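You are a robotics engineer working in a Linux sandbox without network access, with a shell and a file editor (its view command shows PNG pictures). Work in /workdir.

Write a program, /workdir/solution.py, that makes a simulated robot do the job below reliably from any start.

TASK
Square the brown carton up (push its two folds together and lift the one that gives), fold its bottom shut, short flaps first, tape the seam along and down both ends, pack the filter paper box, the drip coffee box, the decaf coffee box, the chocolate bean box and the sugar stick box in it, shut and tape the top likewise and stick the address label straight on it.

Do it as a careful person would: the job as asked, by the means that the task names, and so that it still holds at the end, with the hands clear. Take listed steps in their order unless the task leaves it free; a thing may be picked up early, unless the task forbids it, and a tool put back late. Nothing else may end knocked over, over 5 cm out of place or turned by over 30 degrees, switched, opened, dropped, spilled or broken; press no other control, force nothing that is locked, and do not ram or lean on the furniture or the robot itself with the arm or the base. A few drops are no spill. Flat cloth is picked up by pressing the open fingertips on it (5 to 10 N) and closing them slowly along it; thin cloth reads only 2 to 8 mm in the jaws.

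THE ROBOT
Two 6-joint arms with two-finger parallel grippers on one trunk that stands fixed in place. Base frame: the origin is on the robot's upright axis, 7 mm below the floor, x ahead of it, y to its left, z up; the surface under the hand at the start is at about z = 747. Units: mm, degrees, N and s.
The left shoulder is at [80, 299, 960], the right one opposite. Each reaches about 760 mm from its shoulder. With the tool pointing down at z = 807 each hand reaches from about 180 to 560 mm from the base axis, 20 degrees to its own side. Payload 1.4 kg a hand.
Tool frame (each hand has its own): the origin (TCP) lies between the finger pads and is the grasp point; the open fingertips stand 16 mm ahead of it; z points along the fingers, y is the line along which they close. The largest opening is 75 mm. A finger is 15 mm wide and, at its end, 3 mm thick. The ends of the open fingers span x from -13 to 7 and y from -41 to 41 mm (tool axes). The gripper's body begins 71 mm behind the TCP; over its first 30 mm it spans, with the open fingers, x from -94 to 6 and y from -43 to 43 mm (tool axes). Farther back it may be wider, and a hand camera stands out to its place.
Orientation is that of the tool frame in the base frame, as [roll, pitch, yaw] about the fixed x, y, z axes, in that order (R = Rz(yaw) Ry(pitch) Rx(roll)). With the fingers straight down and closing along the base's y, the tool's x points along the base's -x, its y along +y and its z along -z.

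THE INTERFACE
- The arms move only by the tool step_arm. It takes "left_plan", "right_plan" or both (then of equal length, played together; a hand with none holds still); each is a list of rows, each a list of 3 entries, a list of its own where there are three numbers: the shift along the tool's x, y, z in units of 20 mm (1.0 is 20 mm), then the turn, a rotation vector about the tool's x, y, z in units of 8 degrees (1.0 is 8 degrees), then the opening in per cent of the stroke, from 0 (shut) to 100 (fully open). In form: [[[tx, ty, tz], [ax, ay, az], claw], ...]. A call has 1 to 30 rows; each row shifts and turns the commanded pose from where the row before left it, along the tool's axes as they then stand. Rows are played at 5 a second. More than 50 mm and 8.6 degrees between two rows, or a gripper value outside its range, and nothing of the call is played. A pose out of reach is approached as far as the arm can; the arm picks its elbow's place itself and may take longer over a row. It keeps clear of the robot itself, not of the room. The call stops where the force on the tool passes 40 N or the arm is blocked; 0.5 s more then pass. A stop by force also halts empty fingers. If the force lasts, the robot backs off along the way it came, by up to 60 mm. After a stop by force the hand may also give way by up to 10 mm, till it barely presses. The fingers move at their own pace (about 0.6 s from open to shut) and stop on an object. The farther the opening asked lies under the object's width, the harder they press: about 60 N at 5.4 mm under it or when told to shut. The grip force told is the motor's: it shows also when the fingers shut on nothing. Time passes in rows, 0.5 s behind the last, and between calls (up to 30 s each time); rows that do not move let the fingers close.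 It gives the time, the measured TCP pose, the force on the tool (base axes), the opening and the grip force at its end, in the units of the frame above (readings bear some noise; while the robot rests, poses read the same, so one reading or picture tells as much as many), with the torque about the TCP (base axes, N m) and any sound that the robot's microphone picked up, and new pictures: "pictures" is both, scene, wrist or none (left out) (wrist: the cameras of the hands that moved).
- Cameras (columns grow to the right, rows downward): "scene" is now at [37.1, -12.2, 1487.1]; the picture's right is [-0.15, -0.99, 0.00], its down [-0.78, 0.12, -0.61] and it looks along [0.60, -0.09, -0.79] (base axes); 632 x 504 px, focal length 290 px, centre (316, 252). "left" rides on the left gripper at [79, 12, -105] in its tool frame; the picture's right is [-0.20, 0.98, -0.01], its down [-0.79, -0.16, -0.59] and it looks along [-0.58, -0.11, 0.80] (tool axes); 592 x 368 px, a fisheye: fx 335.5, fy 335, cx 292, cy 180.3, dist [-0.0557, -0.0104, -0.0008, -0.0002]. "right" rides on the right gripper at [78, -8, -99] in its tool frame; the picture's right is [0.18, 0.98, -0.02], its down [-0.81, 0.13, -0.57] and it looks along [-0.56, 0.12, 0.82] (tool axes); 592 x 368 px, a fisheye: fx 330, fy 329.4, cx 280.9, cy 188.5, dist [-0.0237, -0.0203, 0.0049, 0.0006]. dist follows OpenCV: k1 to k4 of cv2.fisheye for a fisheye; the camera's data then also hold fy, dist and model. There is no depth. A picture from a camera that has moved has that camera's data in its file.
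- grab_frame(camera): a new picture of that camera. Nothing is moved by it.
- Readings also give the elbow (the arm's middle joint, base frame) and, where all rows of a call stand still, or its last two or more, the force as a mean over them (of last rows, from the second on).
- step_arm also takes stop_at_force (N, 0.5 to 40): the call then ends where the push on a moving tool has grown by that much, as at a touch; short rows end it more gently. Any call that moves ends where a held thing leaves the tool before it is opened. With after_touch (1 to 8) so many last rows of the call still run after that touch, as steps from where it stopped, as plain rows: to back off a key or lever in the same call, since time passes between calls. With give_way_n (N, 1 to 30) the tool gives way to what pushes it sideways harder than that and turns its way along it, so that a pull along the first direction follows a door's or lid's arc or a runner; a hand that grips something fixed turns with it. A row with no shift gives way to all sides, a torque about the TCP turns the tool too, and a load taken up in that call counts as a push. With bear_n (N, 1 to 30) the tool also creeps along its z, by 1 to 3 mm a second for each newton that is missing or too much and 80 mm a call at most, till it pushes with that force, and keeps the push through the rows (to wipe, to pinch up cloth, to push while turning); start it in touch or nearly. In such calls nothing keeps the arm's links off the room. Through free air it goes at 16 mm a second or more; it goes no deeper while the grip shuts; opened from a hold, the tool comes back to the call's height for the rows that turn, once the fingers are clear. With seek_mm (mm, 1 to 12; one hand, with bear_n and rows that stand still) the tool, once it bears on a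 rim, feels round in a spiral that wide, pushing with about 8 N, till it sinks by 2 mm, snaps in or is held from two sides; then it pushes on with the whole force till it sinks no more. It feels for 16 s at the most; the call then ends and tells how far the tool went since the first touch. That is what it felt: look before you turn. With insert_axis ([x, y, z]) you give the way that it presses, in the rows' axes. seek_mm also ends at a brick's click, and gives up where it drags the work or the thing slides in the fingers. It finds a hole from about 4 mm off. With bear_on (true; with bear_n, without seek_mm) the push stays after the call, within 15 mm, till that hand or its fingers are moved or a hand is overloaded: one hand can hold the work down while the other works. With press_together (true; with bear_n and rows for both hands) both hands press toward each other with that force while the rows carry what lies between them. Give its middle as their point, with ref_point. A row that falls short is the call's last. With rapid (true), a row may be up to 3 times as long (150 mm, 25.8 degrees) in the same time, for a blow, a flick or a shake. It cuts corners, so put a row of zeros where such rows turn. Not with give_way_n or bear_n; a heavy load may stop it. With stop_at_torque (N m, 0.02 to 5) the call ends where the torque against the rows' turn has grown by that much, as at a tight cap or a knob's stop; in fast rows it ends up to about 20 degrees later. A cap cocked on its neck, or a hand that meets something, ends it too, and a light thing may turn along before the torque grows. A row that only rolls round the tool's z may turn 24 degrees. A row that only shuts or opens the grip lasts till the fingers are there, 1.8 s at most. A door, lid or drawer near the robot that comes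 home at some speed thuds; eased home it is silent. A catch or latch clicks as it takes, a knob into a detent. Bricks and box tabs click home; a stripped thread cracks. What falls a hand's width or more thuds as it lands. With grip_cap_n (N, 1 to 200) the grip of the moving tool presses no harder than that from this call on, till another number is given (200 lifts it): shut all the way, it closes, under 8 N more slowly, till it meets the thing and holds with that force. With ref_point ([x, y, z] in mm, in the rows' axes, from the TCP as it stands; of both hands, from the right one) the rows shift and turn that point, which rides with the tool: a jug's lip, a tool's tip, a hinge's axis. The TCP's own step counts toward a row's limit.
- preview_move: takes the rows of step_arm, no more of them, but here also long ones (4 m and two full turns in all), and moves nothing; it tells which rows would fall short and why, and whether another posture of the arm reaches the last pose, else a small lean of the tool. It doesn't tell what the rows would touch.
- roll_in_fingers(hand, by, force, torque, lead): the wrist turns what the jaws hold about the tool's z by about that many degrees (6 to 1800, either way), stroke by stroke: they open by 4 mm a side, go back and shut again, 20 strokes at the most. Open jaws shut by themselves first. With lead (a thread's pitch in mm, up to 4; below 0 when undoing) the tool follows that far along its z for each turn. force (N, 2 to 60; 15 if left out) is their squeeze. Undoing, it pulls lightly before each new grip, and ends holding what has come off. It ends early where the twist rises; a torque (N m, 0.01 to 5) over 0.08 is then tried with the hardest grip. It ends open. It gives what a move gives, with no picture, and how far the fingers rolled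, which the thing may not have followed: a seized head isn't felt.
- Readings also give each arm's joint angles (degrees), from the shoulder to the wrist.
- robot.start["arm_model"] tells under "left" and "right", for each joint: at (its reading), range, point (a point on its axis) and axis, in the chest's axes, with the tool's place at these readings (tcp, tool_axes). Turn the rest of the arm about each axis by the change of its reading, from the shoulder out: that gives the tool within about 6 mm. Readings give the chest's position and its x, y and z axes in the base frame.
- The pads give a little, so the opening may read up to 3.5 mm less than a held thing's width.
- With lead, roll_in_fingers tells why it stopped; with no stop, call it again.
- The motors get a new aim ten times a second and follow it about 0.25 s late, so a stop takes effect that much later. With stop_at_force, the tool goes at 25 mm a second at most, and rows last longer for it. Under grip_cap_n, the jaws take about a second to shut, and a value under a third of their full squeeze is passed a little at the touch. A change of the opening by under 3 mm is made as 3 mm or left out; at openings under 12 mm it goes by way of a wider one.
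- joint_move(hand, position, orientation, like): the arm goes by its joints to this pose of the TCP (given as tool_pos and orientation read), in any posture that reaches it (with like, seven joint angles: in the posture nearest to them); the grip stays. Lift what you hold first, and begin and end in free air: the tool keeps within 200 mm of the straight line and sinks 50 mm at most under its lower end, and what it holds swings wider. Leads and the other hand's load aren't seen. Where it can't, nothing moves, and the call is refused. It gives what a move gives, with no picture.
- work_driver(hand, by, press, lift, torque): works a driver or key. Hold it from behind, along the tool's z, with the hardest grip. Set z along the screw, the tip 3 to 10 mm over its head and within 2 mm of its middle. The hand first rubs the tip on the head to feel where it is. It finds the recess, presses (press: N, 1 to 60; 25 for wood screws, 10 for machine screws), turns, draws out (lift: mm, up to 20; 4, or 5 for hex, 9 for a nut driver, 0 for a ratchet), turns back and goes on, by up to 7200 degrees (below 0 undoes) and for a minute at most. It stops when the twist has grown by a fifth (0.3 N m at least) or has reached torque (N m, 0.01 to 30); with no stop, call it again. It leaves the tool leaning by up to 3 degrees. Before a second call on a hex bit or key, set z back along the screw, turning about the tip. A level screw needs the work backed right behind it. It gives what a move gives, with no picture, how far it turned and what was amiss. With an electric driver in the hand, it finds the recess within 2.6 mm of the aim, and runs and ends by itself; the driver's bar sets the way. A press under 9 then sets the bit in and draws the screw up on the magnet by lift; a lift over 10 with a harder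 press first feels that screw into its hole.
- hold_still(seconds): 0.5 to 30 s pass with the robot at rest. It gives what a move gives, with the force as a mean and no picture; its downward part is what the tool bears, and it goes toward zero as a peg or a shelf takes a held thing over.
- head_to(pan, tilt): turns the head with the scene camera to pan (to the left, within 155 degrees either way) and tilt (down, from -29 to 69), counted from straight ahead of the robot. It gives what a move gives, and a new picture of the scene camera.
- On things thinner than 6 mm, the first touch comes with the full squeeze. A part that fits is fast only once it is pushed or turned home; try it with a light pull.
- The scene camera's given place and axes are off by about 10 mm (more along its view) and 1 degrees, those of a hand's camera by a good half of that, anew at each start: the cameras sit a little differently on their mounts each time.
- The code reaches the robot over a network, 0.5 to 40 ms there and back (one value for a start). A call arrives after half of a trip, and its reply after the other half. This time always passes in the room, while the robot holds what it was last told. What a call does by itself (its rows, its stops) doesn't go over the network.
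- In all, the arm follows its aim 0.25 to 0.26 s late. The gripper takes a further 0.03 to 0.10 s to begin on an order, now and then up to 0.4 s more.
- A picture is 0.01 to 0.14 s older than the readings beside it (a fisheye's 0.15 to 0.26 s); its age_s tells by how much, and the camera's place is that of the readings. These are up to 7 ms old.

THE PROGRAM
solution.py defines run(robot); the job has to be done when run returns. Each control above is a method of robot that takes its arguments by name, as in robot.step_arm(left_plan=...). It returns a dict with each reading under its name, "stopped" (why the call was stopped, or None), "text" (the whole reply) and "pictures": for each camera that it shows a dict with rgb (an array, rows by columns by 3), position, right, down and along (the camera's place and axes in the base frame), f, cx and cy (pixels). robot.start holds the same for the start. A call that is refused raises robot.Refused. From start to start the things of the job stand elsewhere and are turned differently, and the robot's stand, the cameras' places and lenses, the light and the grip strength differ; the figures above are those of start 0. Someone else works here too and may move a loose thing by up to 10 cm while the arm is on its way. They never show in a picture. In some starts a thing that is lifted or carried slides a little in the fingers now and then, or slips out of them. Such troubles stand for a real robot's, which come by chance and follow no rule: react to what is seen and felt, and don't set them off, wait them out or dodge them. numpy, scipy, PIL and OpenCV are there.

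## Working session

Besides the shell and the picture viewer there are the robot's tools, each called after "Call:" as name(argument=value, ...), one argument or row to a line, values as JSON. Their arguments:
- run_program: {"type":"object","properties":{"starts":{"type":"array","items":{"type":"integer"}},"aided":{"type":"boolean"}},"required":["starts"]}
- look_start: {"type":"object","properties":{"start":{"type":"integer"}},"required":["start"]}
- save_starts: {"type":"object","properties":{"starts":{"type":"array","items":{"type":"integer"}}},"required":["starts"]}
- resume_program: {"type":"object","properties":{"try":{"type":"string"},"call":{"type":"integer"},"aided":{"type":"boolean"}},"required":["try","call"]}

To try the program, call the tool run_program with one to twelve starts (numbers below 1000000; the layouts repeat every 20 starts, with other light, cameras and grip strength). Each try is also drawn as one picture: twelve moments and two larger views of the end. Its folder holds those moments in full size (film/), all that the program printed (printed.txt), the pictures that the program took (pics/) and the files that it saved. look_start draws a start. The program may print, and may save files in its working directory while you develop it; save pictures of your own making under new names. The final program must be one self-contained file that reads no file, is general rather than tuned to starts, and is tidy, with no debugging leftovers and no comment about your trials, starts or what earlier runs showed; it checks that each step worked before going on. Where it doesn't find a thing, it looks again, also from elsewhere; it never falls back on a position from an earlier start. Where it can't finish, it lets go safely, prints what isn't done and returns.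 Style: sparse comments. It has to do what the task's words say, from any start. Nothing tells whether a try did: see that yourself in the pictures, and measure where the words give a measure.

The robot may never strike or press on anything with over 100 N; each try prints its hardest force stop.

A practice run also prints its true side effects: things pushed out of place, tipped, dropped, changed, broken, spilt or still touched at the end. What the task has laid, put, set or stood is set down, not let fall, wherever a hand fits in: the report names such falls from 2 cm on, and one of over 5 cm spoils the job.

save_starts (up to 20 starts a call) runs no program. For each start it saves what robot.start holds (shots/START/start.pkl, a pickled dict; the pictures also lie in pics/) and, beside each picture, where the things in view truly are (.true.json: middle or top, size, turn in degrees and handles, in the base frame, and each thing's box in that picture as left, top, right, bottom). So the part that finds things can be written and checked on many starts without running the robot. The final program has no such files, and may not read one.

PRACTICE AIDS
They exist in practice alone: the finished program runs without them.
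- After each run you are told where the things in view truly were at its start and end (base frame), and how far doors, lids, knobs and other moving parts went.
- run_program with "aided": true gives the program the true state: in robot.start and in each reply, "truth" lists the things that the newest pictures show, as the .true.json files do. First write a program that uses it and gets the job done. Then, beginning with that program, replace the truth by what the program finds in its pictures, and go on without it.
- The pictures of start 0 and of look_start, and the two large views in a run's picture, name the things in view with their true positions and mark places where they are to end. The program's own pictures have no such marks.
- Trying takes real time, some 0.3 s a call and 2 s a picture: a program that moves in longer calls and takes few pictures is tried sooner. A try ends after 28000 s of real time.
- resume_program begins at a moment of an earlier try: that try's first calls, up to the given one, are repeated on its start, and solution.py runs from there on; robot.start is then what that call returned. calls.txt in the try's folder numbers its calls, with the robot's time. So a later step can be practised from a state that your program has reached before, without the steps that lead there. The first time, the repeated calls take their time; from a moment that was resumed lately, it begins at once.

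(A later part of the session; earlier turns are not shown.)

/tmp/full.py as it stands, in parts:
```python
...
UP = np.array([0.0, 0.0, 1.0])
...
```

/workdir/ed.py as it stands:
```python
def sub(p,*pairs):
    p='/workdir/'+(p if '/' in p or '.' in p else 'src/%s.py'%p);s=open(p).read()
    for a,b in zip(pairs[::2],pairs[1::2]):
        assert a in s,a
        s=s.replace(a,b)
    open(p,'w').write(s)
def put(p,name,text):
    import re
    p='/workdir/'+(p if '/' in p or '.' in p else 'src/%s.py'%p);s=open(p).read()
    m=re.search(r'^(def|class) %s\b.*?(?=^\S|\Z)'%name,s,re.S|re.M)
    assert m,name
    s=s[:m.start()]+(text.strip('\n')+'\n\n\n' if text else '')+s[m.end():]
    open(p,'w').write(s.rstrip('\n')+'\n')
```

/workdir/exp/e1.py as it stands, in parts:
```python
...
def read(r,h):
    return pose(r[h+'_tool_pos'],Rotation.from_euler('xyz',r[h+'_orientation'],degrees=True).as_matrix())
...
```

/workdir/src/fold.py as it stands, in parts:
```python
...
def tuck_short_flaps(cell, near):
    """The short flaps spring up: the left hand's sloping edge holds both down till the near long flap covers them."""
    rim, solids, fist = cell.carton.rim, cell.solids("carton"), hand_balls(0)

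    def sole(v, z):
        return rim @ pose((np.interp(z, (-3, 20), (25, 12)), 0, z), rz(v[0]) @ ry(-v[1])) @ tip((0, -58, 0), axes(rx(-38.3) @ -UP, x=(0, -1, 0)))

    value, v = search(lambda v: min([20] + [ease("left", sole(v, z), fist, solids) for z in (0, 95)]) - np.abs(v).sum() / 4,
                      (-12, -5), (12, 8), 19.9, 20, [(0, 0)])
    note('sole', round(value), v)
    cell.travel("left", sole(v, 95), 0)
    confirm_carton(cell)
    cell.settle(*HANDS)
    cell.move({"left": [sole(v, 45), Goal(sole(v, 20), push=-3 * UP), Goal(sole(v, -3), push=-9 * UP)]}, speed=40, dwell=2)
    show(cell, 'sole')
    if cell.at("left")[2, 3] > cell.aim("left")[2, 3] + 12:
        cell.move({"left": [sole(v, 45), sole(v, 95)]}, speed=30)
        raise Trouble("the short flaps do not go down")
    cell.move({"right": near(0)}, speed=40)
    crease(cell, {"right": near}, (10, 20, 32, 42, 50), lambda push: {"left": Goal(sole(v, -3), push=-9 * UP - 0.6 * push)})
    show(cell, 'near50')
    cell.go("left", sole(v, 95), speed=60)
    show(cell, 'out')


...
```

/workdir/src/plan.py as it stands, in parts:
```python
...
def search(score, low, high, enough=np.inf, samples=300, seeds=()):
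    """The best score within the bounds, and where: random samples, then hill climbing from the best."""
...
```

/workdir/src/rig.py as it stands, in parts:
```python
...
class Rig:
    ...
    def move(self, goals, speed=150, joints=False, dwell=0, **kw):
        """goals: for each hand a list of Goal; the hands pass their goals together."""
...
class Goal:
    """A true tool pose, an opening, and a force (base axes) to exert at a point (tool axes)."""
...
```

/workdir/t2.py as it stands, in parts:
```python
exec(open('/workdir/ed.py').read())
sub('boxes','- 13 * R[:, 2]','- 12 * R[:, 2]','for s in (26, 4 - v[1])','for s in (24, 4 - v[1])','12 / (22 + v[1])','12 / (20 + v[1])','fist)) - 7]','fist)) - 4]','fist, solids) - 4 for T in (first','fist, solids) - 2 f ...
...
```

```bash
cd /workdir && cat exp/common.py | sed -n 1,200p | grep -nE -A22 'def show' | head -60; T=1 W=170 ./lg 079 227 8 8 | head -50
```

```text
21:def show(R,tag,hands=HANDS):
22-    if DRY: return
23-    r=R.last
24-    s='%s t=%.0f '%(tag,r['time_s'])
25-    for h in ([hands] if isinstance(hands,str) else hands):
26-        s+='%s%s e%s F%s o%.0f '%(h[0],R.at(h)[:3,3].round().astype(int),(R.at(h)[:3,3]-R.aim(h)[:3,3]).round().astype(int),np.array(r[h+'_force']).round().astype(int),r[h+'_opening'])
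27-    note(re.sub(r'\[ +','[',re.sub(r' +',' ',s)),cstate(R.call('grab_frame',camera='scene')))
28-_call=Rig.call
29-NCALL=[0]
30-def call(self,name,**kw):
31-    r=_call(self,name,**kw);NCALL[0]+=1;truth(r)
32-    if DRY: self.heard+=['rip','rip','snap']
33-    extra=[l for l in r['text'].split('\n') if l and not re.match(r'(heard: (rip|, )+$|time_s|left_|right_|chest|head pan|left joints|right joints|stops so|stopped)',l) and 'mean' not in l and 'picture' not in l.lower()]
34-    if (extra or r['stopped']) and name!='grab_frame': note('  !call',NCALL[0],(r['stopped'] or '')[:90],*[e.replace('approached as far as the arm can','')[:130] for e in extra])
35-    return r
36-Rig.call=call
37-_play=Rig.play
38-def play(self,paths,**kw):
39-    q={h:solve_arm(h,self.arms[h].sent)[0] for h in HANDS};m=999
40-    for i in range(0,len(next(iter(paths.values()))),2):
41-        for h,p in paths.items(): g=Goal(p[i][0]);g.push=p[i][2];q[h]=self.arms[h].strained(g)
42-        m=min(m,Solids([],moved(inv(FOOTING['left']),arm_balls('left',q['left'],PALM,True))).room(moved(inv(FOOTING['right']),arm_balls('right',q['right'],PALM,True))))
43-    j=min(solve_arm(h,T)[1] for h,p in paths.items() for T,_,_ in p)
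STEP 8 fold the top call 525 t 1005 11:07 cpu 122
carton@526 3 [457 131] -3 off [0 0] 0 shear 0 [2 2] err [1 3] -1
moved t=1023 l[432 238 840] e[-3 -4 -1] F[0 9 -2] o0 r[457 -16 843] e[-2 -2 2] F[0 -10 -1] o0 C[538 117 800] y-84 t90 bw=88 lbf=90 rbf=90 
>let go t=1026 l[433 264 842] e[0 1 1] F[0 -1 0] o0 r[459 -38 838] e[-1 -2 -3] F[0 0 -1] o0 C[538 117 800] y-84 t90 bw=88 lbf=90 rbf=90 
carton@541 3 [460 110] 5 off [0 -5] 0 shear 0 [1 0] err [-2 4] -1
short t=1061 l[442 180 848] e[-8 4 -6] F[0 -1 4] o0 r[461 40 850] e[-2 -3 -4] F[-1 0 4] o0 C[540 117 800] y-85 t90 bbf=90 bw=88 ltf=109 rbf=90 rtf=106 
carton@554 3 [463 108] 4 off [2 -2] -1 shear 0 [59 -1] err [-1 1] -1
sole 20 [-1.1 0]
sole t=1092 l[475 68 846] e[-15 6 -16] F[-4 0 7] o0 r[348 95 908] e[-2 0 -1] F[0 0 1] o70 C[540 117 800] y-85 t90 bbf=90 bw=88 fbf=90 rbf=90 rtf=106 
>a10 x[0 0] lag[] t=1094 l[475 68 846] e[-15 6 -16] F[-1 0 7] o0 r[377 94 912] e[0 -3 0] F[-3 -2 1] o70 C[540 117 800] y-85 t90 bbf=90 btf=6 bw=88 fbf=90 rbf=90 rtf=106 
>a20 x[0 0] lag[] t=1095 l[475 68 845] e[-16 6 -16] F[-1 1 9] o0 r[385 95 911] e[-3 -3 1] F[-5 -2 2] o70 C[541 117 800] y-85 t90 bbf=90 btf=12 bw=88 fbf=90 rbf=90 rtf=106
>a32 x[0 0] lag[] t=1096 l[478 68 845] e[-12 6 -16] F[-1 0 8] o0 r[397 98 909] e[-2 -1 3] F[-6 -2 5] o70 C[547 117 800] y-86 t90 bbf=90 btf=18 bw=88 fbf=90 rbf=90 rtf=106
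>a42 x[0 0] lag[] t=1098 l[479 68 846] e[-11 7 -16] F[-1 0 8] o0 r[406 99 904] e[-1 0 4] F[-7 -1 6] o70 C[547 117 800] y-86 t90 bbf=90 btf=30 bw=88 fbf=90 rbf=90 rtf=106 
>a50 x[0 -0.1] lag[] t=1099 l[480 68 846] e[-10 6 -16] F[2 -1 7] o0 r[411 99 901] e[-3 0 7] F[-10 -5 8] o70 C[548 117 800] y-86 t90 bbf=90 btf=35 bw=88 fbf=90 rbf=90 rtf=
near50 t=1099 l[480 68 846] e[-10 6 -16] F[2 -1 7] o0 r[411 99 901] e[-3 0 7] F[-10 -5 8] o70 C[548 117 800] y-86 t90 bbf=90 btf=35 bw=88 fbf=90 rbf=90 rtf=106 
out t=1101 l[477 60 959] e[0 -1 0] F[0 0 0] o0 r[414 101 900] e[1 2 6] F[-4 -1 4] o70 C[566 122 800] y-85 t90 bbf=90 btf=21 bw=88 ltf=88 rbf=90 rtf=76 
near t=1110 l[556 127 915] e[-3 0 -1] F[2 -1 0] o0 r[395 63 789] e[-36 -37 -72] F[0 0 2] o70 C[588 122 800] y-85 t90 bbf=90 btf=15 bw=88 fbf=90 ltf=88 rbf=90 rtf=70 
>a10 x[0 0] lag[] t=1112 l[512 123 913] e[-21 -3 -7] F[2 1 0] o0 r[395 63 789] e[-36 -37 -72] F[-1 -1 2] o70 C[588 122 800] y-85 t90 bbf=90 btf=15 bw=88 fbf=90 ltf=88 rbf
>a10 x[2.1 0.5] lag[] t=1113 l[518 122 914] e[-14 -4 -6] F[0 0 -1] o0 r[395 63 789] e[-36 -37 -72] F[0 1 0] o70 C[588 122 800] y-85 t90 bbf=90 btf=15 bw=88 fbf=90 ltf=88 
>a10 x[3.4 0.8] lag[] t=1114 l[527 121 918] e[-5 -5 -3] F[0 0 0] o0 r[395 63 789] e[-36 -37 -72] F[0 0 0] o70 C[588 122 800] y-85 t90 bbf=90 btf=15 bw=88 fbf=90 ltf=88 rb
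>a20 x[2.6 0.6] lag[] t=1116 l[509 122 912] e[-14 -2 -6] F[2 0 0] o0 r[395 63 789] e[-36 -37 -72] F[0 0 1] o70 C[588 122 800] y-85 t90 bbf=90 btf=15 bw=88 fbf=90 ltf=88 r
>a20 x[3.9 1] lag[] t=1116 l[513 122 913] e[-10 -3 -5] F[2 0 0] o0 r[395 63 789] e[-36 -37 -72] F[-1 1 1] o70 C[588 122 800] y-85 t90 bbf=90 btf=15 bw=88 fbf=90 ltf=88 rb
>a20 x[4 1.3] lag[] t=1118 l[514 121 914] e[-9 -3 -5] F[2 0 1] o0 r[395 63 789] e[-36 -37 -72] F[0 0 0] o70 C[588 122 800] y-85 t90 bbf=90 btf=15 bw=88 fbf=90 ltf=88 rbf=
>a20 x[4 1.5] lag[] t=1118 l[515 121 915] e[-8 -4 -3] F[-1 0 0] o0 r[395 63 789] e[-36 -37 -72] F[0 0 1] o70 C[588 122 800] y-85 t90 bbf=90 btf=15 bw=88 fbf=90 ltf=88 rbf
>a20 x[4 1.5] lag[] t=1119 l[515 121 915] e[-8 -3 -3] F[0 0 -1] o0 r[395 63 789] e[-36 -37 -72] F[1 0 0] o70 C[588 122 800] y-85 t90 bbf=90 btf=15 bw=88 fbf=90 ltf=88 rbf
>a32 x[2.8 1.1] lag[] t=1121 l[492 123 906] e[-20 -1 -8] F[1 0 0] o0 r[395 63 789] e[-36 -37 -72] F[-1 0 -1] o70 C[588 122 800] y-85 t90 bbf=90 btf=15 bw=88 fbf=90 ltf=88
>a32 x[4 1.7] lag[] t=1122 l[494 123 906] e[-18 -1 -8] F[-2 1 0] o0 r[395 63 789] e[-36 -37 -72] F[-1 -1 1] o70 C[588 122 800] y-85 t90 bbf=90 btf=15 bw=88 fbf=90 ltf=88 
>a32 x[4 2.3] lag[] t=1122 l[496 123 907] e[-16 -1 -7] F[0 1 0] o0 r[395 63 789] e[-36 -37 -72] F[0 0 1] o70 C[588 122 800] y-85 t90 bbf=90 btf=15 bw=88 fbf=90 ltf=88 rbf
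>a32 x[4 2.8] lag[] t=1124 l[496 121 908] e[-16 -2 -6] F[0 0 0] o0 r[395 63 789] e[-36 -37 -72] F[0 0 0] o70 C[588 122 800] y-85 t90 bbf=90 btf=15 bw=88 fbf=90 ltf=88 rbf
>a32 x[4 3.2] lag[] t=1124 l[496 121 908] e[-16 -3 -6] F[-1 0 -1] o0 r[395 63 789] e[-36 -37 -72] F[0 0 0] o70 C[588 122 800] y-85 t90 bbf=90 btf=15 bw=88 fbf=90 ltf=88 r
>a45 x[2.8 2.5] lag[] t=1126 l[486 122 897] e[-15 -1 -10] F[-1 0 0] o0 r[395 63 789] e[-36 -37 -72] F[0 1 2] o70 C[588 122 800] y-85 t90 bbf=90 btf=15 bw=88 fbf=90 ltf=88
>a45 x[4 3.3] lag[] t=1127 l[490 123 898] e[-11 0 -9] F[-2 0 0] o0 r[395 63 789] e[-36 -37 -72] F[0 0 0] o70 C[588 122 800] y-85 t90 bbf=90 btf=15 bw=88 fbf=90 ltf=88 rbf
>a45 x[4 4] lag[] t=1128 l[492 121 899] e[-9 -2 -8] F[0 0 1] o0 r[395 63 789] e[-36 -37 -72] F[0 -1 0] o70 C[588 122 800] y-85 t90 bbf=90 btf=15 bw=88 fbf=90 ltf=88 rbf=9
>a45 x[4 4] lag[] t=1128 l[492 121 899] e[-9 -2 -8] F[1 1 0] o0 r[395 63 789] e[-36 -37 -72] F[0 0 1] o70 C[588 122 800] y-85 t90 bbf=90 btf=15 bw=88 fbf=90 ltf=88 rbf=90
>a45 x[4 4] lag[] t=1130 l[492 121 899] e[-9 -2 -8] F[0 0 -1] o0 r[395 63 789] e[-36 -37 -72] F[0 0 1] o70 C[588 122 800] y-85 t90 bbf=90 btf=15 bw=88 fbf=90 ltf=88 rbf=9
>a60 x[2.8 2.8] lag[] t=1131 l[484 123 890] e[-8 1 -5] F[0 0 0] o0 r[395 63 789] e[-36 -37 -72] F[0 0 1] o70 C[588 122 800] y-85 t90 bbf=90 btf=15 bw=88 fbf=90 ltf=88 rbf
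>a60 x[3.4 3.1] lag[] t=1132 l[484 124 888] e[-8 1 -7] F[-2 0 0] o0 r[395 63 789] e[-36 -37 -72] F[0 0 1] o70 C[588 122 800] y-85 t90 bbf=90 btf=15 bw=88 fbf=90 ltf=88 rb
>a60 x[4 3.5] lag[] t=1132 l[487 124 887] e[-5 1 -8] F[-2 0 1] o0 r[395 63 789] e[-36 -37 -72] F[-1 1 1] o70 C[588 122 800] y-85 t90 bbf=90 btf=15 bw=88 fbf=90 ltf=88 rbf
>a60 x[4 4] lag[] t=1134 l[488 124 888] e[-4 1 -7] F[-1 0 -1] o0 r[395 63 789] e[-36 -37 -72] F[1 0 1] o70 C[588 122 800] y-85 t90 bbf=90 btf=15 bw=88 fbf=90 ltf=88 rbf=9
>a60 x[4 4] lag[] t=1134 l[488 124 888] e[-4 1 -7] F[-2 0 -1] o0 r[395 63 789] e[-36 -37 -72] F[-1 0 1] o70 C[588 122 800] y-85 t90 bbf=90 btf=15 bw=88 fbf=90 ltf=88 rbf=
>a75 x[2.8 2.8] lag[] t=1136 l[490 123 876] e[4 2 -5] F[-2 0 0] o0 r[395 63 789] e[-36 -37 -72] F[-1 0 0] o70 C[588 122 800] y-85 t90 bbf=90 btf=15 bw=88 fbf=90 ltf=88 rb
long t=1143 l[479 130 843] e[-4 9 -22] F[-2 0 0] o0 r[405 74 799] e[-26 -27 -62] F[0 0 -1] o70 C[588 122 800] y-85 t90 bbf=90 btf=15 bw=88 fbf=90 ltf=88 rbf=90 rtf=70 
TROUBLE the long flaps do not fold fold_top:1726 press_long_flaps:1692
carton@636 3 [511 114] 3 off [49 2] -1 shear 0 [59 1] err [-1 1] -2
moved t=1177 l[433 241 841] e[-3 0 0] F[0 12 -2] o0 r[449 -13 843] e[-8 1 2] F[2 -11 0] o0 C[534 121 801] y-85 t90 bbf=90 btf=14 bw=88 ltf=88 rbf=90 rtf=69 
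>let go t=1180 l[435 265 843] e[1 1 1] F[0 1 0] o0 r[457 -38 839] e[-2 -2 -2] F[0 1 0] o0 C[535 120 800] y-86 t90 bbf=90 btf=14 bw=88 ltf=88 rbf=90 rtf=69 
carton@651 3 [459 113] 3 off [-2 -2] -2 shear 0 [59 1] err [0 1] -1
short t=1213 l[457 202 858] e[5 23 4] F[-2 8 10] o0 r[469 21 856] e[11 -25 2] F[-1 -5 7] o0 C[536 115 800] y-85 t90 btf=31 bw=88 fbf=90 ltf=104 rbf=90 rtf=106 
carton@664 3 [460 107] 4 off [1 -6] 1 shear 0 [59 0] err [0 2] -1
sole 20 [-0.9 0]
```

```bash
cd /workdir && diff old/src_078/fold.py src/fold.py; T=1 W=170 ./lg 079 10 8 8 | head -40
```

```text
123c123
<     def goal(v, angle, force=0, deeper=0, lower=0):
---
>     def goal(v, angle, force=0):
125c125
<         return Goal(tip(apply(face, touch - vec(deeper, 0, lower)), cell.carton.place[:3, :3] @ style(v, angle)), width, -force * face[:3, 0])
---
>         return Goal(tip(apply(face, touch), cell.carton.place[:3, :3] @ style(v, angle)), width, -force * face[:3, 0])
181,182c181,182
<     """Folds long flaps step by step, harder where one lags: a fingertip that runs ahead slides down to the hinge."""
<     extra = dict.fromkeys(strokes, 0.0)
---
>     """Folds long flaps step by step, pushing harder where a fingertip lags, lest it slide down to the hinge."""
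>     extra, hinge = {h: np.zeros(3) for h in strokes}, cell.carton.place[:3, 1]
184c184
<         extra = {h: force / 2 for h, force in extra.items()}
---
>         extra = {h: 0.7 * force for h, force in extra.items()}
186c186,187
<             goals = {h: stroke(angle, spring(angle) + extra[h]) for h, stroke in strokes.items()}
---
>             goals = {h: stroke(angle, spring(angle)) for h, stroke in strokes.items()}
>             goals = {h: Goal(g.T, g.width, g.push[:3] + extra[h]) for h, g in goals.items()}
188,191c189,192
<             lags = {h: unit(g.push[:3]) @ (g.T - cell.at(h))[:3, 3] for h, g in goals.items()}
<             show(cell, '>a%d x%s lag%s' % (angle, np.array(list(extra.values())), np.round(list(lags.values()))))
<             extra = {h: np.clip(extra[h] + 0.1 * (lags[h] - 2), -1, 4) for h in strokes}
<             if max(lags.values()) < 7:
---
>             lags = {h: np.cross(hinge, np.cross((g.T - cell.at(h))[:3, 3], hinge)) for h, g in goals.items()}
>             show(cell, '>a%d x%s lag[]' % (angle, np.ravel([e[::2] for e in extra.values()])))
>             extra = {h: np.clip(extra[h] + 0.12 * (lags[h] - np.clip(lags[h], -3, 3)), -4, 4) for h in strokes}
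>             if max(map(np.linalg.norm, lags.values())) < 8:
200c201
<         return rim @ pose((26, 0, z), rz(v[0]) @ ry(-v[1])) @ tip((0, -58, 0), axes(rx(-38.3) @ -UP, x=(0, -1, 0)))
---
>         return rim @ pose((np.interp(z, (-3, 20), (25, 12)), 0, z), rz(v[0]) @ ry(-v[1])) @ tip((0, -58, 0), axes(rx(-38.3) @ -UP, x=(0, -1, 0)))
209a211,213
>     if cell.at("left")[2, 3] > cell.aim("left")[2, 3] + 12:
>         cell.move({"left": [sole(v, 45), sole(v, 95)]}, speed=30)
>         raise Trouble("the short flaps do not go down")
220c224
<     shut = all(cell.at(h)[2, 3] < cell.aim(h)[2, 3] + 18 and gap(cell.at(h), cell.aim(h))[0] < 30 for h in HANDS)
---
>     shut = all(gap(cell.at(h), cell.aim(h))[0] < 21 for h in HANDS)
STEP 8 fold the top call 520 t 1006 11:07 cpu 122
carton@521 3 [456 133] -3 off [0 0] 0 shear 0 [4 3] err [-1 7] -1
moved t=1024 l[432 240 825] e[-4 -2 0] F[-2 11 -2] o0 r[457 -15 828] e[-1 -1 4] F[0 -9 1] o0 C[538 113 783] y-85 t90 bw=88 lbf=90 rbf=90 
>let go t=1026 l[433 265 827] e[0 1 2] F[0 1 1] o0 r[459 -38 820] e[-1 -2 -4] F[1 0 -1] o0 C[539 113 783] y-85 t90 bw=88 lbf=90 rbf=90 
carton@536 3 [461 111] 5 off [1 -4] 0 shear 0 [5 5] err [-1 8] 0
short t=1060 l[444 182 831] e[-8 4 -6] F[-1 -1 3] o0 r[460 42 832] e[-3 -3 -5] F[-1 0 5] o0 C[540 113 783] y-85 t90 bbf=90 bw=88 ltf=109 rbf=90 rtf=106 
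carton@549 3 [460 109] 4 off [-2 -3] -1 shear 0 [59 -1] err [-4 5] -1
sole 19 [-2.3 -0.1]
sole t=1094 l[469 66 828] e[-16 4 -16] F[-5 -1 8] o0 r[348 96 892] e[1 0 0] F[0 1 0] o70 C[540 113 783] y-85 t90 bbf=90 bw=88 fbf=90 rbf=90 rtf=106 
>a10 x[0 0] lag[] t=1096 l[469 66 828] e[-17 4 -16] F[-1 -1 6] o0 r[376 98 896] e[1 0 1] F[-3 -2 0] o70 C[540 113 783] y-85 t90 bbf=90 btf=7 bw=88 fbf=90 rbf=90 rtf=106 
>a20 x[0 0] lag[] t=1097 l[469 67 828] e[-17 5 -16] F[-1 1 6] o0 r[384 100 895] e[-1 1 2] F[-6 -3 2] o70 C[542 113 783] y-86 t90 bbf=90 btf=12 bw=88 fbf=90 rbf=90 rtf=106
>a32 x[0 0] lag[] t=1098 l[469 67 828] e[-17 5 -16] F[0 -1 7] o0 r[395 101 891] e[-1 2 3] F[-7 -3 4] o70 C[542 113 783] y-86 t90 bbf=90 btf=24 bw=88 fbf=90 rbf=90 rtf=106
>a42 x[0 0] lag[] t=1100 l[469 67 828] e[-17 5 -16] F[1 -2 7] o0 r[402 102 887] e[-2 2 4] F[-8 -3 6] o70 C[542 113 783] y-86 t90 bbf=90 btf=32 bw=88 fbf=90 rbf=90 rtf=106
>a50 x[0 -0.1] lag[] t=1101 l[472 69 828] e[-14 6 -16] F[4 -1 6] o0 r[404 104 887] e[-6 3 9] F[-10 -4 9] o70 C[544 114 783] y-86 t90 bbf=90 btf=32 bw=88 fbf=90 rbf=90 rtf
>a50 x[0.3 -0.9] lag[] t=1102 l[473 69 828] e[-13 7 -16] F[0 0 7] o0 r[405 104 886] e[-5 4 9] F[-9 -4 8] o70 C[545 115 783] y-86 t90 bbf=90 btf=33 bw=88 fbf=90 rbf=90 rtf
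>a50 x[0.6 -1.6] lag[] t=1103 l[474 69 828] e[-12 7 -16] F[4 -1 5] o0 r[405 104 886] e[-5 4 9] F[-10 -4 10] o70 C[545 115 783] y-86 t90 bbf=90 btf=33 bw=88 fbf=90 rbf=90 
>a50 x[0.8 -2.3] lag[] t=1104 l[474 69 828] e[-12 7 -16] F[5 1 6] o0 r[405 104 886] e[-5 4 8] F[-11 -5 11] o70 C[545 115 783] y-86 t90 bbf=90 btf=33 bw=88 fbf=90 rbf=90 r
>a50 x[1 -2.9] lag[] t=1104 l[474 69 829] e[-12 6 -16] F[5 0 5] o0 r[405 105 886] e[-5 4 8] F[-11 -4 11] o70 C[545 115 783] y-86 t90 bbf=90 btf=33 bw=88 fbf=90 rbf=90 rtf
near50 t=1104 l[474 69 829] e[-12 6 -16] F[5 0 5] o0 r[405 105 886] e[-5 4 8] F[-11 -4 11] o70 C[545 115 783] y-86 t90 bbf=90 btf=33 bw=88 fbf=90 rbf=90 rtf=106 
out t=1107 l[472 63 942] e[-1 2 0] F[-1 0 -1] o0 r[409 105 883] e[-1 4 6] F[-4 0 8] o70 C[547 116 783] y-86 t90 bbf=90 btf=36 bw=88 ltf=88 rbf=90 rtf=82 
near t=1116 l[556 128 902] e[-1 1 4] F[-2 0 0] o0 r[428 101 844] e[1 -1 0] F[0 0 12] o70 C[547 116 783] y-86 t90 bbf=90 btf=90 bw=88 ltf=90 rbf=90 rtf=90 
>a10 x[0 0] lag[] t=1119 l[534 128 905] e[4 2 2] F[6 1 1] o0 r[428 101 844] e[1 -1 0] F[0 0 13] o70 C[547 117 783] y-86 t90 bbf=90 btf=90 bw=88 ftf=14 ltf=90 rbf=90 rtf=9
>a20 x[-0.1 0] lag[] t=1120 l[523 129 903] e[3 4 1] F[8 2 3] o0 r[428 101 844] e[1 -1 0] F[-1 0 13] o70 C[545 118 783] y-85 t90 bbf=90 btf=90 bw=88 ftf=20 ltf=90 rbf=90 r
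>a32 x[-0.1 0] lag[] t=1121 l[514 129 899] e[5 5 3] F[6 3 4] o0 r[428 101 844] e[1 -1 0] F[0 -1 14] o70 C[542 120 783] y-84 t90 bbf=90 btf=90 bw=88 ftf=27 ltf=90 rbf=90 r
>a45 x[-0.3 0] lag[] t=1122 l[500 128 889] e[2 4 0] F[5 0 4] o0 r[428 101 844] e[1 -1 0] F[0 0 12] o70 C[542 120 783] y-84 t90 bbf=90 btf=90 bw=88 ftf=45 ltf=90 rbf=90 rt
>a60 x[-0.2 0] lag[] t=1123 l[487 127 876] e[-2 4 -2] F[1 0 5] o0 r[428 101 844] e[1 -1 0] F[0 -1 12] o70 C[542 120 783] y-84 t90 bbf=90 btf=90 bw=88 fbf=90 ftf=64 rbf=90
>a75 x[-0.1 0] lag[] t=1124 l[482 124 864] e[-1 2 0] F[0 0 4] o0 r[428 101 844] e[1 -1 0] F[0 0 13] o70 C[542 120 783] y-84 t90 bbf=90 btf=90 bw=88 fbf=90 ftf=76 rbf=90 r
long t=1132 l[484 125 848] e[4 2 0] F[-2 0 7] o0 r[429 101 846] e[2 0 2] F[0 0 8] o70 C[542 120 783] y-84 t90 bbf=90 btf=90 bw=88 fbf=90 ftf=90 ltf=90 rtf=90 
```

```bash
cd /workdir && for r in 078 079; do for d in runs/${r}_start*; do s=${d##*start}; echo -n "$r $s: "; ./lg $r $s 8 8 > /dev/null; W=300 ./lg $r $s 8 8 | grep -E '^(sole t|near50|out)' | head -3 | python3 -c "
import sys,re
o=''
for l in sys.stdin:
    e=re.findall(r'e\[(.*?)\]',l);F=re.findall(r'F\[(.*?)\]',l);C=re.search(r'C\[(\d+)',l);fl=re.findall(r'([bf]tf=\d+)',l)
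    o+='%s el[%s] er[%s] C%s %s | '%(l[:4],e[0],e[1],C and C.group(1),' '.join(fl)) if l[:4]!='sole' else 'el[%s] C%s %s | '%(e[0],C and C.group(1),' '.join(fl))
print(o)"; done; done
```

```text
078 1: el[52 4 32] C549  | near el[15 12 -16] er[-16 -7 -25] C560 btf=9 | out  el[4 2 -2] er[-4 -9 -25] C576  | 
078 10: 
078 12: el[-5 2 -15] C536  | near el[-7 1 -16] er[-3 1 -1] C537 btf=50 | out  el[-3 -5 -3] er[-2 2 2] C542 btf=45 | 
078 16: 
078 18: el[-6 7 -17] C534  | near el[-7 6 -18] er[-3 4 2] C535 btf=47 | out  el[1 2 -5] er[-2 4 2] C535 btf=47 | 
078 19: 
078 3: el[-4 3 -14] C537  | near el[-5 3 -15] er[-2 -1 -1] C537 btf=50 | out  el[-2 -1 -4] er[-1 -1 -1] C537 btf=51 | 
078 4: el[-6 5 -15] C535  | near el[-8 4 -15] er[-1 0 -1] C536 btf=51 | out  el[-1 1 -3] er[2 0 1] C541 btf=49 | 
078 5: 
078 6: el[-6 5 -16] C538  | near el[-8 4 -18] er[-3 2 3] C538 btf=46 | out  el[-4 -2 -2] er[-3 2 3] C538 btf=47 | 
078 8: el[-3 9 -17] C534  | near el[-5 8 -17] er[10 -2 0] C535 btf=56 | out  el[1 5 -3] er[11 -2 2] C535 btf=55 | 
078 9: el[-4 7 -17] C537  | near el[-6 6 -17] er[-1 2 -1] C538 btf=50 | out  el[1 1 -2] er[-1 3 0] C539 btf=50 | 
079 10: el[-16 4 -16] C540  | near el[-12 6 -16] er[-5 4 8] C545 btf=33 | out  el[-1 2 0] er[-1 4 6] C547 btf=36 | 
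079 16: 
079 19: 
079 220: el[-15 5 -18] C541  | near el[-11 7 -18] er[-4 5 7] C546 btf=34 | out  el[0 2 -6] er[-1 5 7] C558 btf=26 | 
079 222: el[-11 5 -16] C540  | near el[-10 6 -16] er[-5 2 5] C543 btf=38 | out  el[1 1 -2] er[-2 4 8] C555 btf=29 | 
079 227: el[-15 6 -16] C540  | near el[-10 6 -16] er[-3 0 7] C548 btf=35 | out  el[0 -1 0] er[1 2 6] C566 btf=21 | 
079 233: 
079 234: el[-11 5 -16] C541  | near el[-9 6 -16] er[-2 0 7] C544 btf=38 | out  el[2 -2 -2] er[-1 0 7] C545 btf=38 | 
079 235: el[-14 2 -15] C539  | near el[-11 5 -15] er[-4 2 6] C545 btf=35 | out  el[-1 1 -4] er[0 2 5] C560 btf=25 | 
079 237: el[-14 6 -17] C541  | near el[-11 7 -17] er[-2 2 7] C545 btf=36 | out  el[-1 1 -3] er[1 3 6] C562 btf=24 | 
079 5: 
079 6: el[-10 7 -17] C540  | near el[-9 7 -17] er[-2 5 8] C543 btf=39 | out  el[-1 1 -3] er[1 6 7] C545 btf=40 | 
```

```bash
cd /workdir && cat src/rig.py && sed -n 1,80p src/plan.py
```

```text
class Trouble(Exception):
    pass


def reading(reply, hand):
    R = Rotation.from_euler("xyz", reply[hand + "_orientation"], degrees=True).as_matrix()
    return FOOTING[hand] @ pose(reply[hand + "_tool_pos"], R)


def gap(A, B):
    return np.linalg.norm(B[:3, 3] - A[:3, 3]), np.linalg.norm(logr(A[:3, :3].T @ B[:3, :3]))


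def nudge(a):
    return pose(a[:3], rotv(a[3:6]))


DOWN = axes((0, 0, -1), x=(-1, 0, 0))
STIFFNESS = np.radians([80.0, 80.0, 80.0, 10.0, 10.0, 10.0])
FRICTION = vec(0.33, 0.85, 0.6, 0.55, 0.55, 0.6)
SAG = vec(0, 0.1, 0.02, 0.35, 0.4, 0.3)
BACKLASH = vec(0.17, 0.04, 0, 0.04, 0.07, 0.05)
STROKE = 75.0


def droop(hand, q):
    weight = vec(0, 0, -10)
    lever = chain(hand, q)[-1][:3, :3] @ vec(-0.035, 0, -0.1)
    return SAG * (jacobian(hand, q).T @ np.r_[weight, np.cross(lever, weight)])


class Arm:
    """One arm: its calibration, and what it was last told."""

    def __init__(self, hand, reply):
        self.hand = hand
        self.mount = inv(reading(reply, hand)) @ View(reply["pictures"][hand]).T
        self.sent = reading(reply, hand)
        self.q = solve_arm(hand, self.sent)[0]
        self.heading = np.zeros(6)
        self.trim = np.zeros(6)
        self.push = np.zeros(6)
        self.load = (0.0, np.zeros(3))
        self.width = min(STROKE, reply[hand + "_opening"])

    def true_pose(self, q):
        return chain(self.hand, q + ZERO[self.hand] + droop(self.hand, q) - BACKLASH * self.heading)[-1]

    @property
    def aim(self):
        return chain(self.hand, self.q + ZERO[self.hand] + droop(self.hand, self.q))[-1]

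    def motor_angles(self, T):
        q, margin = solve_arm(self.hand, T)
        if margin < -3:
            raise Trouble("the %s hand cannot reach %s" % (self.hand, T[:3, 3].round()))
        return q - ZERO[self.hand] - droop(self.hand, q)

    def strain(self, q, T, push):
        lift = self.load[0] * UP
        return jacobian(self.hand, q).T @ (push + np.r_[lift, np.cross(T[:3, :3] @ self.load[1] / 1000, lift)]) / STIFFNESS

    def strained(self, goal):
        q = solve_arm(self.hand, goal.T)[0]
        return q + self.strain(q, goal.T, goal.push) - ZERO[self.hand]

    def rows(self, T, width, push):
        """Rows toward true pose T, led so as to beat the joints' friction and to push as asked."""
        q = self.motor_angles(T)
        self.heading = np.clip(self.heading + 5 * (q - self.q), -1, 1)
        self.trim *= np.exp(-np.abs(q - self.q) / 3)
        self.q, self.width, self.push = q, width, push
        lead = (FRICTION + BACKLASH) * self.heading + self.trim + self.strain(q, T, push)
        q = np.clip(q + lead, LIMITS[:, 0] + 0.3, LIMITS[:, 1] - 0.3)
        q[2] = max(q[2], FORE_BEND + 8)
        return chain(self.hand, q)[-1]


class Rig:
    def __init__(self, robot):
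        self.robot = robot
        self.last = robot.start
        self.arms = {h: Arm(h, robot.start) for h in HANDS}
        self.head, self.gaze = np.eye(4), None
        self.white = {}
        self.heard = []

    def call(self, name, **kw):
        reply = getattr(self.robot, name)(**kw)
        for line in reply["text"].splitlines():
            if line.startswith("heard: "):
                self.heard += line[7:].split(", ")
        if "left_tool_pos" in reply:
            self.last = reply
        return reply

    def joints(self, hand):
        return solve_arm(hand, reading(self.last, hand))[0]

    def at(self, hand):
        return self.arms[hand].true_pose(self.joints(hand))

    def aim(self, hand):
        return self.arms[hand].aim

    def opening(self, hand):
        return self.last[hand + "_opening"]

    def play(self, paths, **kw):
        """paths: for each hand a list of (true pose, opening in mm, wrench), all of one length."""
        goals = {h: [(self.arms[h].rows(*step), step[1]) for step in path] for h, path in paths.items()}
        marks = {h: [(self.arms[h].sent, None)] for h in paths}
        for i in range(len(next(iter(paths.values())))):
            spans = [gap(marks[h][-1][0], goals[h][i][0]) for h in paths]
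            n = max(1, math.ceil(max(max(d / 49, a / 8.4) for d, a in spans)))
            for h in paths:
                A, (B, width) = marks[h][-1][0], goals[h][i]
                marks[h] += [(blend(A, B, (k + 1) / n), width) for k in range(n)]
        total = len(next(iter(marks.values()))) - 1
        size = math.ceil(total / math.ceil(total / 30))
        for first in range(0, total, size):
            plans = {}
            for h in paths:
                part = marks[h][first:first + size + 1]
                steps = [(inv(A) @ B, width) for (A, _), (B, width) in zip(part, part[1:])]
                plans[h + "_plan"] = [[(D[:3, 3] / 20).tolist(), (logr(D[:3, :3]) / 8).tolist(),
                                       float(np.clip(100 * width / STROKE, 0, 100))] for D, width in steps]
                self.arms[h].sent = part[-1][0]
            try:
                reply = self.call("step_arm", **plans, **kw)
            except self.robot.Refused as refusal:
                reply = {"stopped": str(refusal)}
            if reply["stopped"] or "out of reach" in reply["text"]:
                for h in paths:
                    self.resync(h)
                if reply["stopped"] or max(map(float, re.findall(r"short by ([\d.]+) mm", reply["text"])), default=99) > 10:
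                    for h in paths:
                        self.arms[h].q, self.arms[h].trim, self.arms[h].push = self.joints(h), np.zeros(6), np.zeros(6)
                    raise Trouble(reply["stopped"] or "an arm fell short of its goal")

    def resync(self, hand):
        """Makes the robot's commanded pose known again."""
        self.arms[hand].sent = reading(self.last, hand)
        try:
            self.call("joint_move", hand=hand, position=list(self.last[hand + "_tool_pos"]),
                      orientation=list(self.last[hand + "_orientation"]), like=list(self.last[hand + "_joint angles"]))
        except self.robot.Refused as refusal:
            print("The %s arm keeps its last aim: %s" % (hand, refusal))

    def leg(self, hand, A, B, speed, joints):
        d, a = gap(A, B)
        n = max(1, math.ceil(max(5 * d / speed, a / min(7.5, max(2.5, speed / 12)))))
        if not joints:
            return n, lambda s: blend(A, B, s)
        qa, qb = solve_arm(hand, A)[0], solve_arm(hand, B)[0]
        return math.ceil(1.1 * n), lambda s: chain(hand, qa + s * (qb - qa))[-1]

    def move(self, goals, speed=150, joints=False, dwell=0, **kw):
        """goals: for each hand a list of Goal; the hands pass their goals together."""
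        goals = {h: [g if isinstance(g, Goal) else Goal(g) for g in (G if isinstance(G, list) else [G])]
                 for h, G in goals.items()}
        now = {h: (self.aim(h), self.arms[h].width, self.arms[h].push) for h in goals}
        paths = {h: [] for h in goals}
        for i in range(max(map(len, goals.values()))):
            stage = {h: G[min(i, len(G) - 1)] for h, G in goals.items()}
            pace = min([g.speed for g in stage.values() if g.speed] or [speed])
            for h, g in stage.items():
                self.arms[h].motor_angles(g.T)
            legs = {h: self.leg(h, now[h][0], g.T, pace, joints) for h, g in stage.items()}
            n = max([k for k, _ in legs.values()]
                    + [math.ceil(np.linalg.norm((g.push - now[h][2])[:3]) / 4) for h, g in stage.items()])
            for h, g in stage.items():
                _, width, push = now[h]
                width = width if g.width is None else g.width
                paths[h] += [(legs[h][1](s), width, push + s * (g.push - push)) for s in np.arange(1, n + 1) / n]
                now[h] = (g.T, width, g.push)
        for h, path in paths.items():
            path += path[-1:] * dwell
            for T, _, _ in path:
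                if solve_arm(h, T)[1] < -3:
                    raise Trouble("the %s hand cannot pass %s" % (h, T[:3, 3].round()))
        return self.play(paths, **kw)

    def go(self, hand, T, width=None, push=None, **kw):
        return self.move({hand: Goal(T, width, push)}, **kw)

    def grip(self, hand, width, **kw):
        arm = self.arms[hand]
        return self.play({hand: [(arm.aim, width, arm.push)] * (8 if kw else 4)}, **kw)

    def settle(self, *hands, within=1.2, tries=3):
        for _ in range(tries):
            off = [h for h in hands if gap(self.at(h), self.aim(h))[0] > within]
            if not off:
                break
            for h in off:
                arm = self.arms[h]
                error = arm.q + BACKLASH * arm.heading - self.joints(h)
                far = np.abs(error) > 0.1
                flip = far & (np.sign(error) * arm.heading < 0.9)
                arm.trim = np.clip(np.where(flip, 0, arm.trim + 0.8 * error * far), -2, 2)
                arm.heading = np.where(far, np.sign(error), arm.heading)
            self.play({h: [(self.aim(h), self.arms[h].width, self.arms[h].push)] for h in off})

    def look(self, camera="scene", gaze=(0, 56)):
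        if camera == "scene" and gaze != self.gaze:
            self.call("head_to", pan=gaze[0], tilt=gaze[1])
            self.gaze = gaze
        view = View(self.call("grab_frame", camera=camera)["pictures"][camera])
        view.camera, view.white = camera, self.white.get(camera)
        if camera == "scene":
            view.given = view.T
            view.T = view.T @ self.head
        else:
            view.q, view.heading = self.joints(camera), self.arms[camera].heading.copy()
            view.T = self.at(camera) @ self.arms[camera].mount
        view.hands = {h: (solve_arm(h, self.at(h))[0], self.opening(h)) for h in HANDS}
        return view


class Goal:
    """A true tool pose, an opening, and a force (base axes) to exert at a point (tool axes)."""

    def __init__(self, T, width=None, push=None, speed=None, at=(0, 0, 14)):
        self.T, self.width, self.speed = T, width, speed
        self.push = np.zeros(6) if push is None else np.r_[push, np.cross(T[:3, :3] @ at / 1000, push)]


NOTHING = np.zeros((0, 4))


class Block:
    def __init__(self, T, size):
        self.T, self.size = T, np.asarray(size, float)

    def corners(self):
        return apply(self.T, (np.indices((2, 2, 2)).reshape(3, 8).T - 0.5) * self.size)

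    def balls(self, step=35):
        grid = np.meshgrid(*[np.linspace(-s / 2, s / 2, 2 + int(s / step)) for s in self.size])
        return np.c_[apply(self.T, np.reshape(grid, (3, -1)).T), np.zeros(grid[0].size)]


class Solids:
    """Blocks and balls to keep clear of."""

    def __init__(self, blocks, balls=NOTHING):
        self.blocks, self.balls = list(blocks), balls
        self.axes = np.hstack([np.zeros((3, 0))] + [b.T[:3, :3] for b in blocks])
        self.middle = np.ravel([b.T[:3, 3] @ b.T[:3, :3] for b in blocks])
        self.half = np.ravel([b.size / 2 for b in blocks])

    def gaps(self, balls):
        near = np.full(len(balls), 1e3)
        if self.blocks:
            d = (np.abs(balls[:, :3] @ self.axes - self.middle) - self.half).reshape(len(balls), -1, 3)
            near = (np.sqrt((np.maximum(d, 0) ** 2).sum(2)) + np.minimum(d.max(2), 0)).min(1)
        if len(self.balls):
            near = np.minimum(near, (cdist(balls[:, :3], self.balls[:, :3]) - self.balls[:, 3]).min(1))
        return near - balls[:, 3]

    def room(self, balls):
        return self.gaps(balls).min()


FINGER = np.array([[5, -14, 2], [-2, -14, 2], [5, -5, 2.5], [-9, -5, 2.5], [4, 5, 3], [-19, 5, 3], [3, 20, 4],
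                   [-14, 20, 4], [-32, 20, 4], [0, 38, 7], [-25, 38, 7], [-50, 40, 7], [-6, 58, 13], [-30, 58, 13],
                   [-58, 58, 13], [-85, 61, 12]], float)
PALM = np.array([[x, y, -79, 11] for x in (-4, -44, -84) for y in (-33, 0, 33)]
                + [[-44, 0, -z, 31] for z in (105, 135, 166)]
                + [[-83, 0, -100, 14], [15, 0, -122, 9], [50, 0, -122, 9], [87, 0, -114, 24]], float)
EYE, PLATE = vec(40, 0, 1485), Block(pose((-60, 0, 880)), (420, 820, 24))
TRUNK = [Block(PLATE.T, PLATE.size + (38, 28, 36)), Block(pose((-20, 0, 1200)), (80, 80, 700)), Block(pose((-60, 0, 700)), (446, 820, 360))]


def moved(T, balls):
    return np.column_stack([apply(T, balls[:, :3]), balls[:, 3]])


def hand_balls(width):
    """Balls that fill a hand, from the fingertips back."""
    x, h, r = np.repeat(FINGER, 2, axis=0).T
    return np.vstack([np.c_[x, np.resize([1, -1], len(x)) * (width / 2 + r), -h, r], PALM])


def arm_balls(hand, q, tool_balls, whole=False):
    shoulder, elbow, wrist, knuckle, T = chain(hand, q)
    plane = rz(-side(hand) * q[0])
    motor = knuckle + 0.15 * (wrist - knuckle) - np.outer((52, 76), plane @ ry(q[1] + q[2] + q[3])[:, 0])
    fore = wrist + np.outer((0, 0.2, 0.4, 0.6, 0.8), elbow - 60 * plane @ ry(q[1] + q[2])[:, 0] - wrist)
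    upper = elbow + np.outer((0, 0.25, 0.5, 0.72, 0.94, 1.15), shoulder - elbow)
    links = np.column_stack([np.vstack([motor, fore, upper]), (34, 34, 38, 35, 35, 44, 48, 50, 44, 44, 46, 46, 46)])
    return np.vstack([moved(T, tool_balls), links if whole else links[:-3]])


def ease(hand, T, tool_balls, solids):
    """How far (mm) a pose is from the joints' limits, from the solids and from the arm's own root."""
    q, margin = solve_arm(hand, T)
    if margin < 0:
        return margin - 100
    balls = arm_balls(hand, q, tool_balls, whole=True)
    return min(3 * margin, solids.room(balls[:-3]), Solids([], balls[-6:]).room(balls[:len(tool_balls)]))


def search(score, low, high, enough=np.inf, samples=300, seeds=()):
    """The best score within the bounds, and where: random samples, then hill climbing from the best."""
```

```bash
cd /workdir && python3 - <<'E'
exec(open('/workdir/ed.py').read())
sub('src/fold.py',"np.interp(z, (-3, 20), (25, 12))","np.interp(z, (48, 66), (26, 12))",
'cell.move({"left": [sole(v, 45), Goal(sole(v, 20), push=-3 * UP)','cell.move({"left": [sole(v, 66), sole(v, 48), Goal(sole(v, 20), push=-3 * UP)',
'cell.move({"left": [sole(v, 45), sole(v, 95)]}, speed=30)','cell.move({"left": [sole(v, 48), sole(v, 95)]}, speed=30)')
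E
grep -n "sole(v" src/fold.py | head; cat /tmp/a3.py; cat vw.py | head -50
```

```text
200:    def sole(v, z):
203:    value, v = search(lambda v: min([20] + [ease("left", sole(v, z), fist, solids) for z in (0, 95)]) - np.abs(v).sum() / 4,
206:    cell.travel("left", sole(v, 95), 0)
209:    cell.move({"left": [sole(v, 66), sole(v, 48), Goal(sole(v, 20), push=-3 * UP), Goal(sole(v, -3), push=-9 * UP)]}, speed=40, dwell=2)
212:        cell.move({"left": [sole(v, 48), sole(v, 95)]}, speed=30)
215:    crease(cell, {"right": near}, (10, 20, 32, 42, 50), lambda push: {"left": Goal(sole(v, -3), push=-9 * UP - 0.6 * push)})
217:    cell.go("left", sole(v, 95), speed=60)
exec(open('/workdir/dev.py').read());from_ck('');vnote=lambda *a:None
import re
ims=[]
for s in (1,3,4,5,6,8,9,12,18):
  L=open(f'runs/078_start{s}/log.txt').read()
  for st in (6,10):
    m=re.search(r'carton@(\d+)[^\n]*\nSTEP %d '%st,L)
    if not m: continue
    c=from_ck(f'078_start{s}/ck_v{m[1]}');view=c.view;rim=find_carton_in(c,view).rim
    at = view.project(apply(rim, np.array([[(x, y, 0) for y in range(-108, 109, 6)] for x in (0, -50, 50)])))
    d = cv2.remap(np.abs(chroma(view)[0] - view.white[0]).astype(np.float32), at.astype(np.float32), None, cv2.INTER_LINEAR)
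    r=d[0]/np.median(d[1:]);print(s,st,r[:2].round(1),r[2:-2].min().round(1),r[-2:].round(1),end=' | ')
# vw.py run_startS n1 n2 ... [z=zoom] [c=x,y,z] [s=w,h] [cols=] : checkpoint views with known blocks drawn
exec(open('/workdir/dev.py').read())
run=sys.argv[1];kw=dict(a.split('=') for a in sys.argv[2:] if '=' in a);ns=[int(a) for a in sys.argv[2:] if '=' not in a]
L=sorted(int(f.split('_v')[1][:-4]) for f in glob.glob(f'/workdir/runs/{run}/ck_v*.pkl'))
if not ns: print(*['%d%s'%(n,{'scene':''}.get(k:=from_ck(f'{run}/ck_v{n}').view.camera,k[0])) for n in L if n>=int(kw.get('from',0))])
ims=[]
for n in ns:
    n=min(L,key=lambda m:abs(m-n));c=from_ck(f'{run}/ck_v{n}');v=c.view;W=np.array(eval(kw.get('s','400,300')))
    z=float(kw.get('z',1.6)) if v.camera=='scene' else W[0]/592
    P=v.project(vec(*eval(kw.get('c','470,150,800')))) if v.camera=='scene' else vec(296,184)
    if v.camera!='scene': z=-z
    A=np.array([[z,0,W[0]/2-z*P[0]],[0,z,W[1]/2-z*P[1]]])
    im=cv2.warpAffine((255*(v.rgb/255.)**0.75).astype(np.uint8),A,tuple(W),flags=cv2.INTER_CUBIC)
    if kw.get('draw','1')=='1':
        parts=[b.corners() for k,g in c.blocks.items() if k not in('trunk','table','carton') for b in g]+(c.carton.parts()[:1] if c.carton else [b.corners() for b in c.blocks.get('carton',[])])
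        for p in parts:
            if apply(inv(v.T),p)[:,2].min()>20: cv2.polylines(im,[cv2.convexHull((v.project(p)*z+A[:,2]).round().astype(np.int32))],True,(0,255,0))
    cv2.putText(im,str(n),(3,12),0,.4,(255,255,0));ims.append(im)
if ims: tile(ims,int(kw.get('cols',3)))
```

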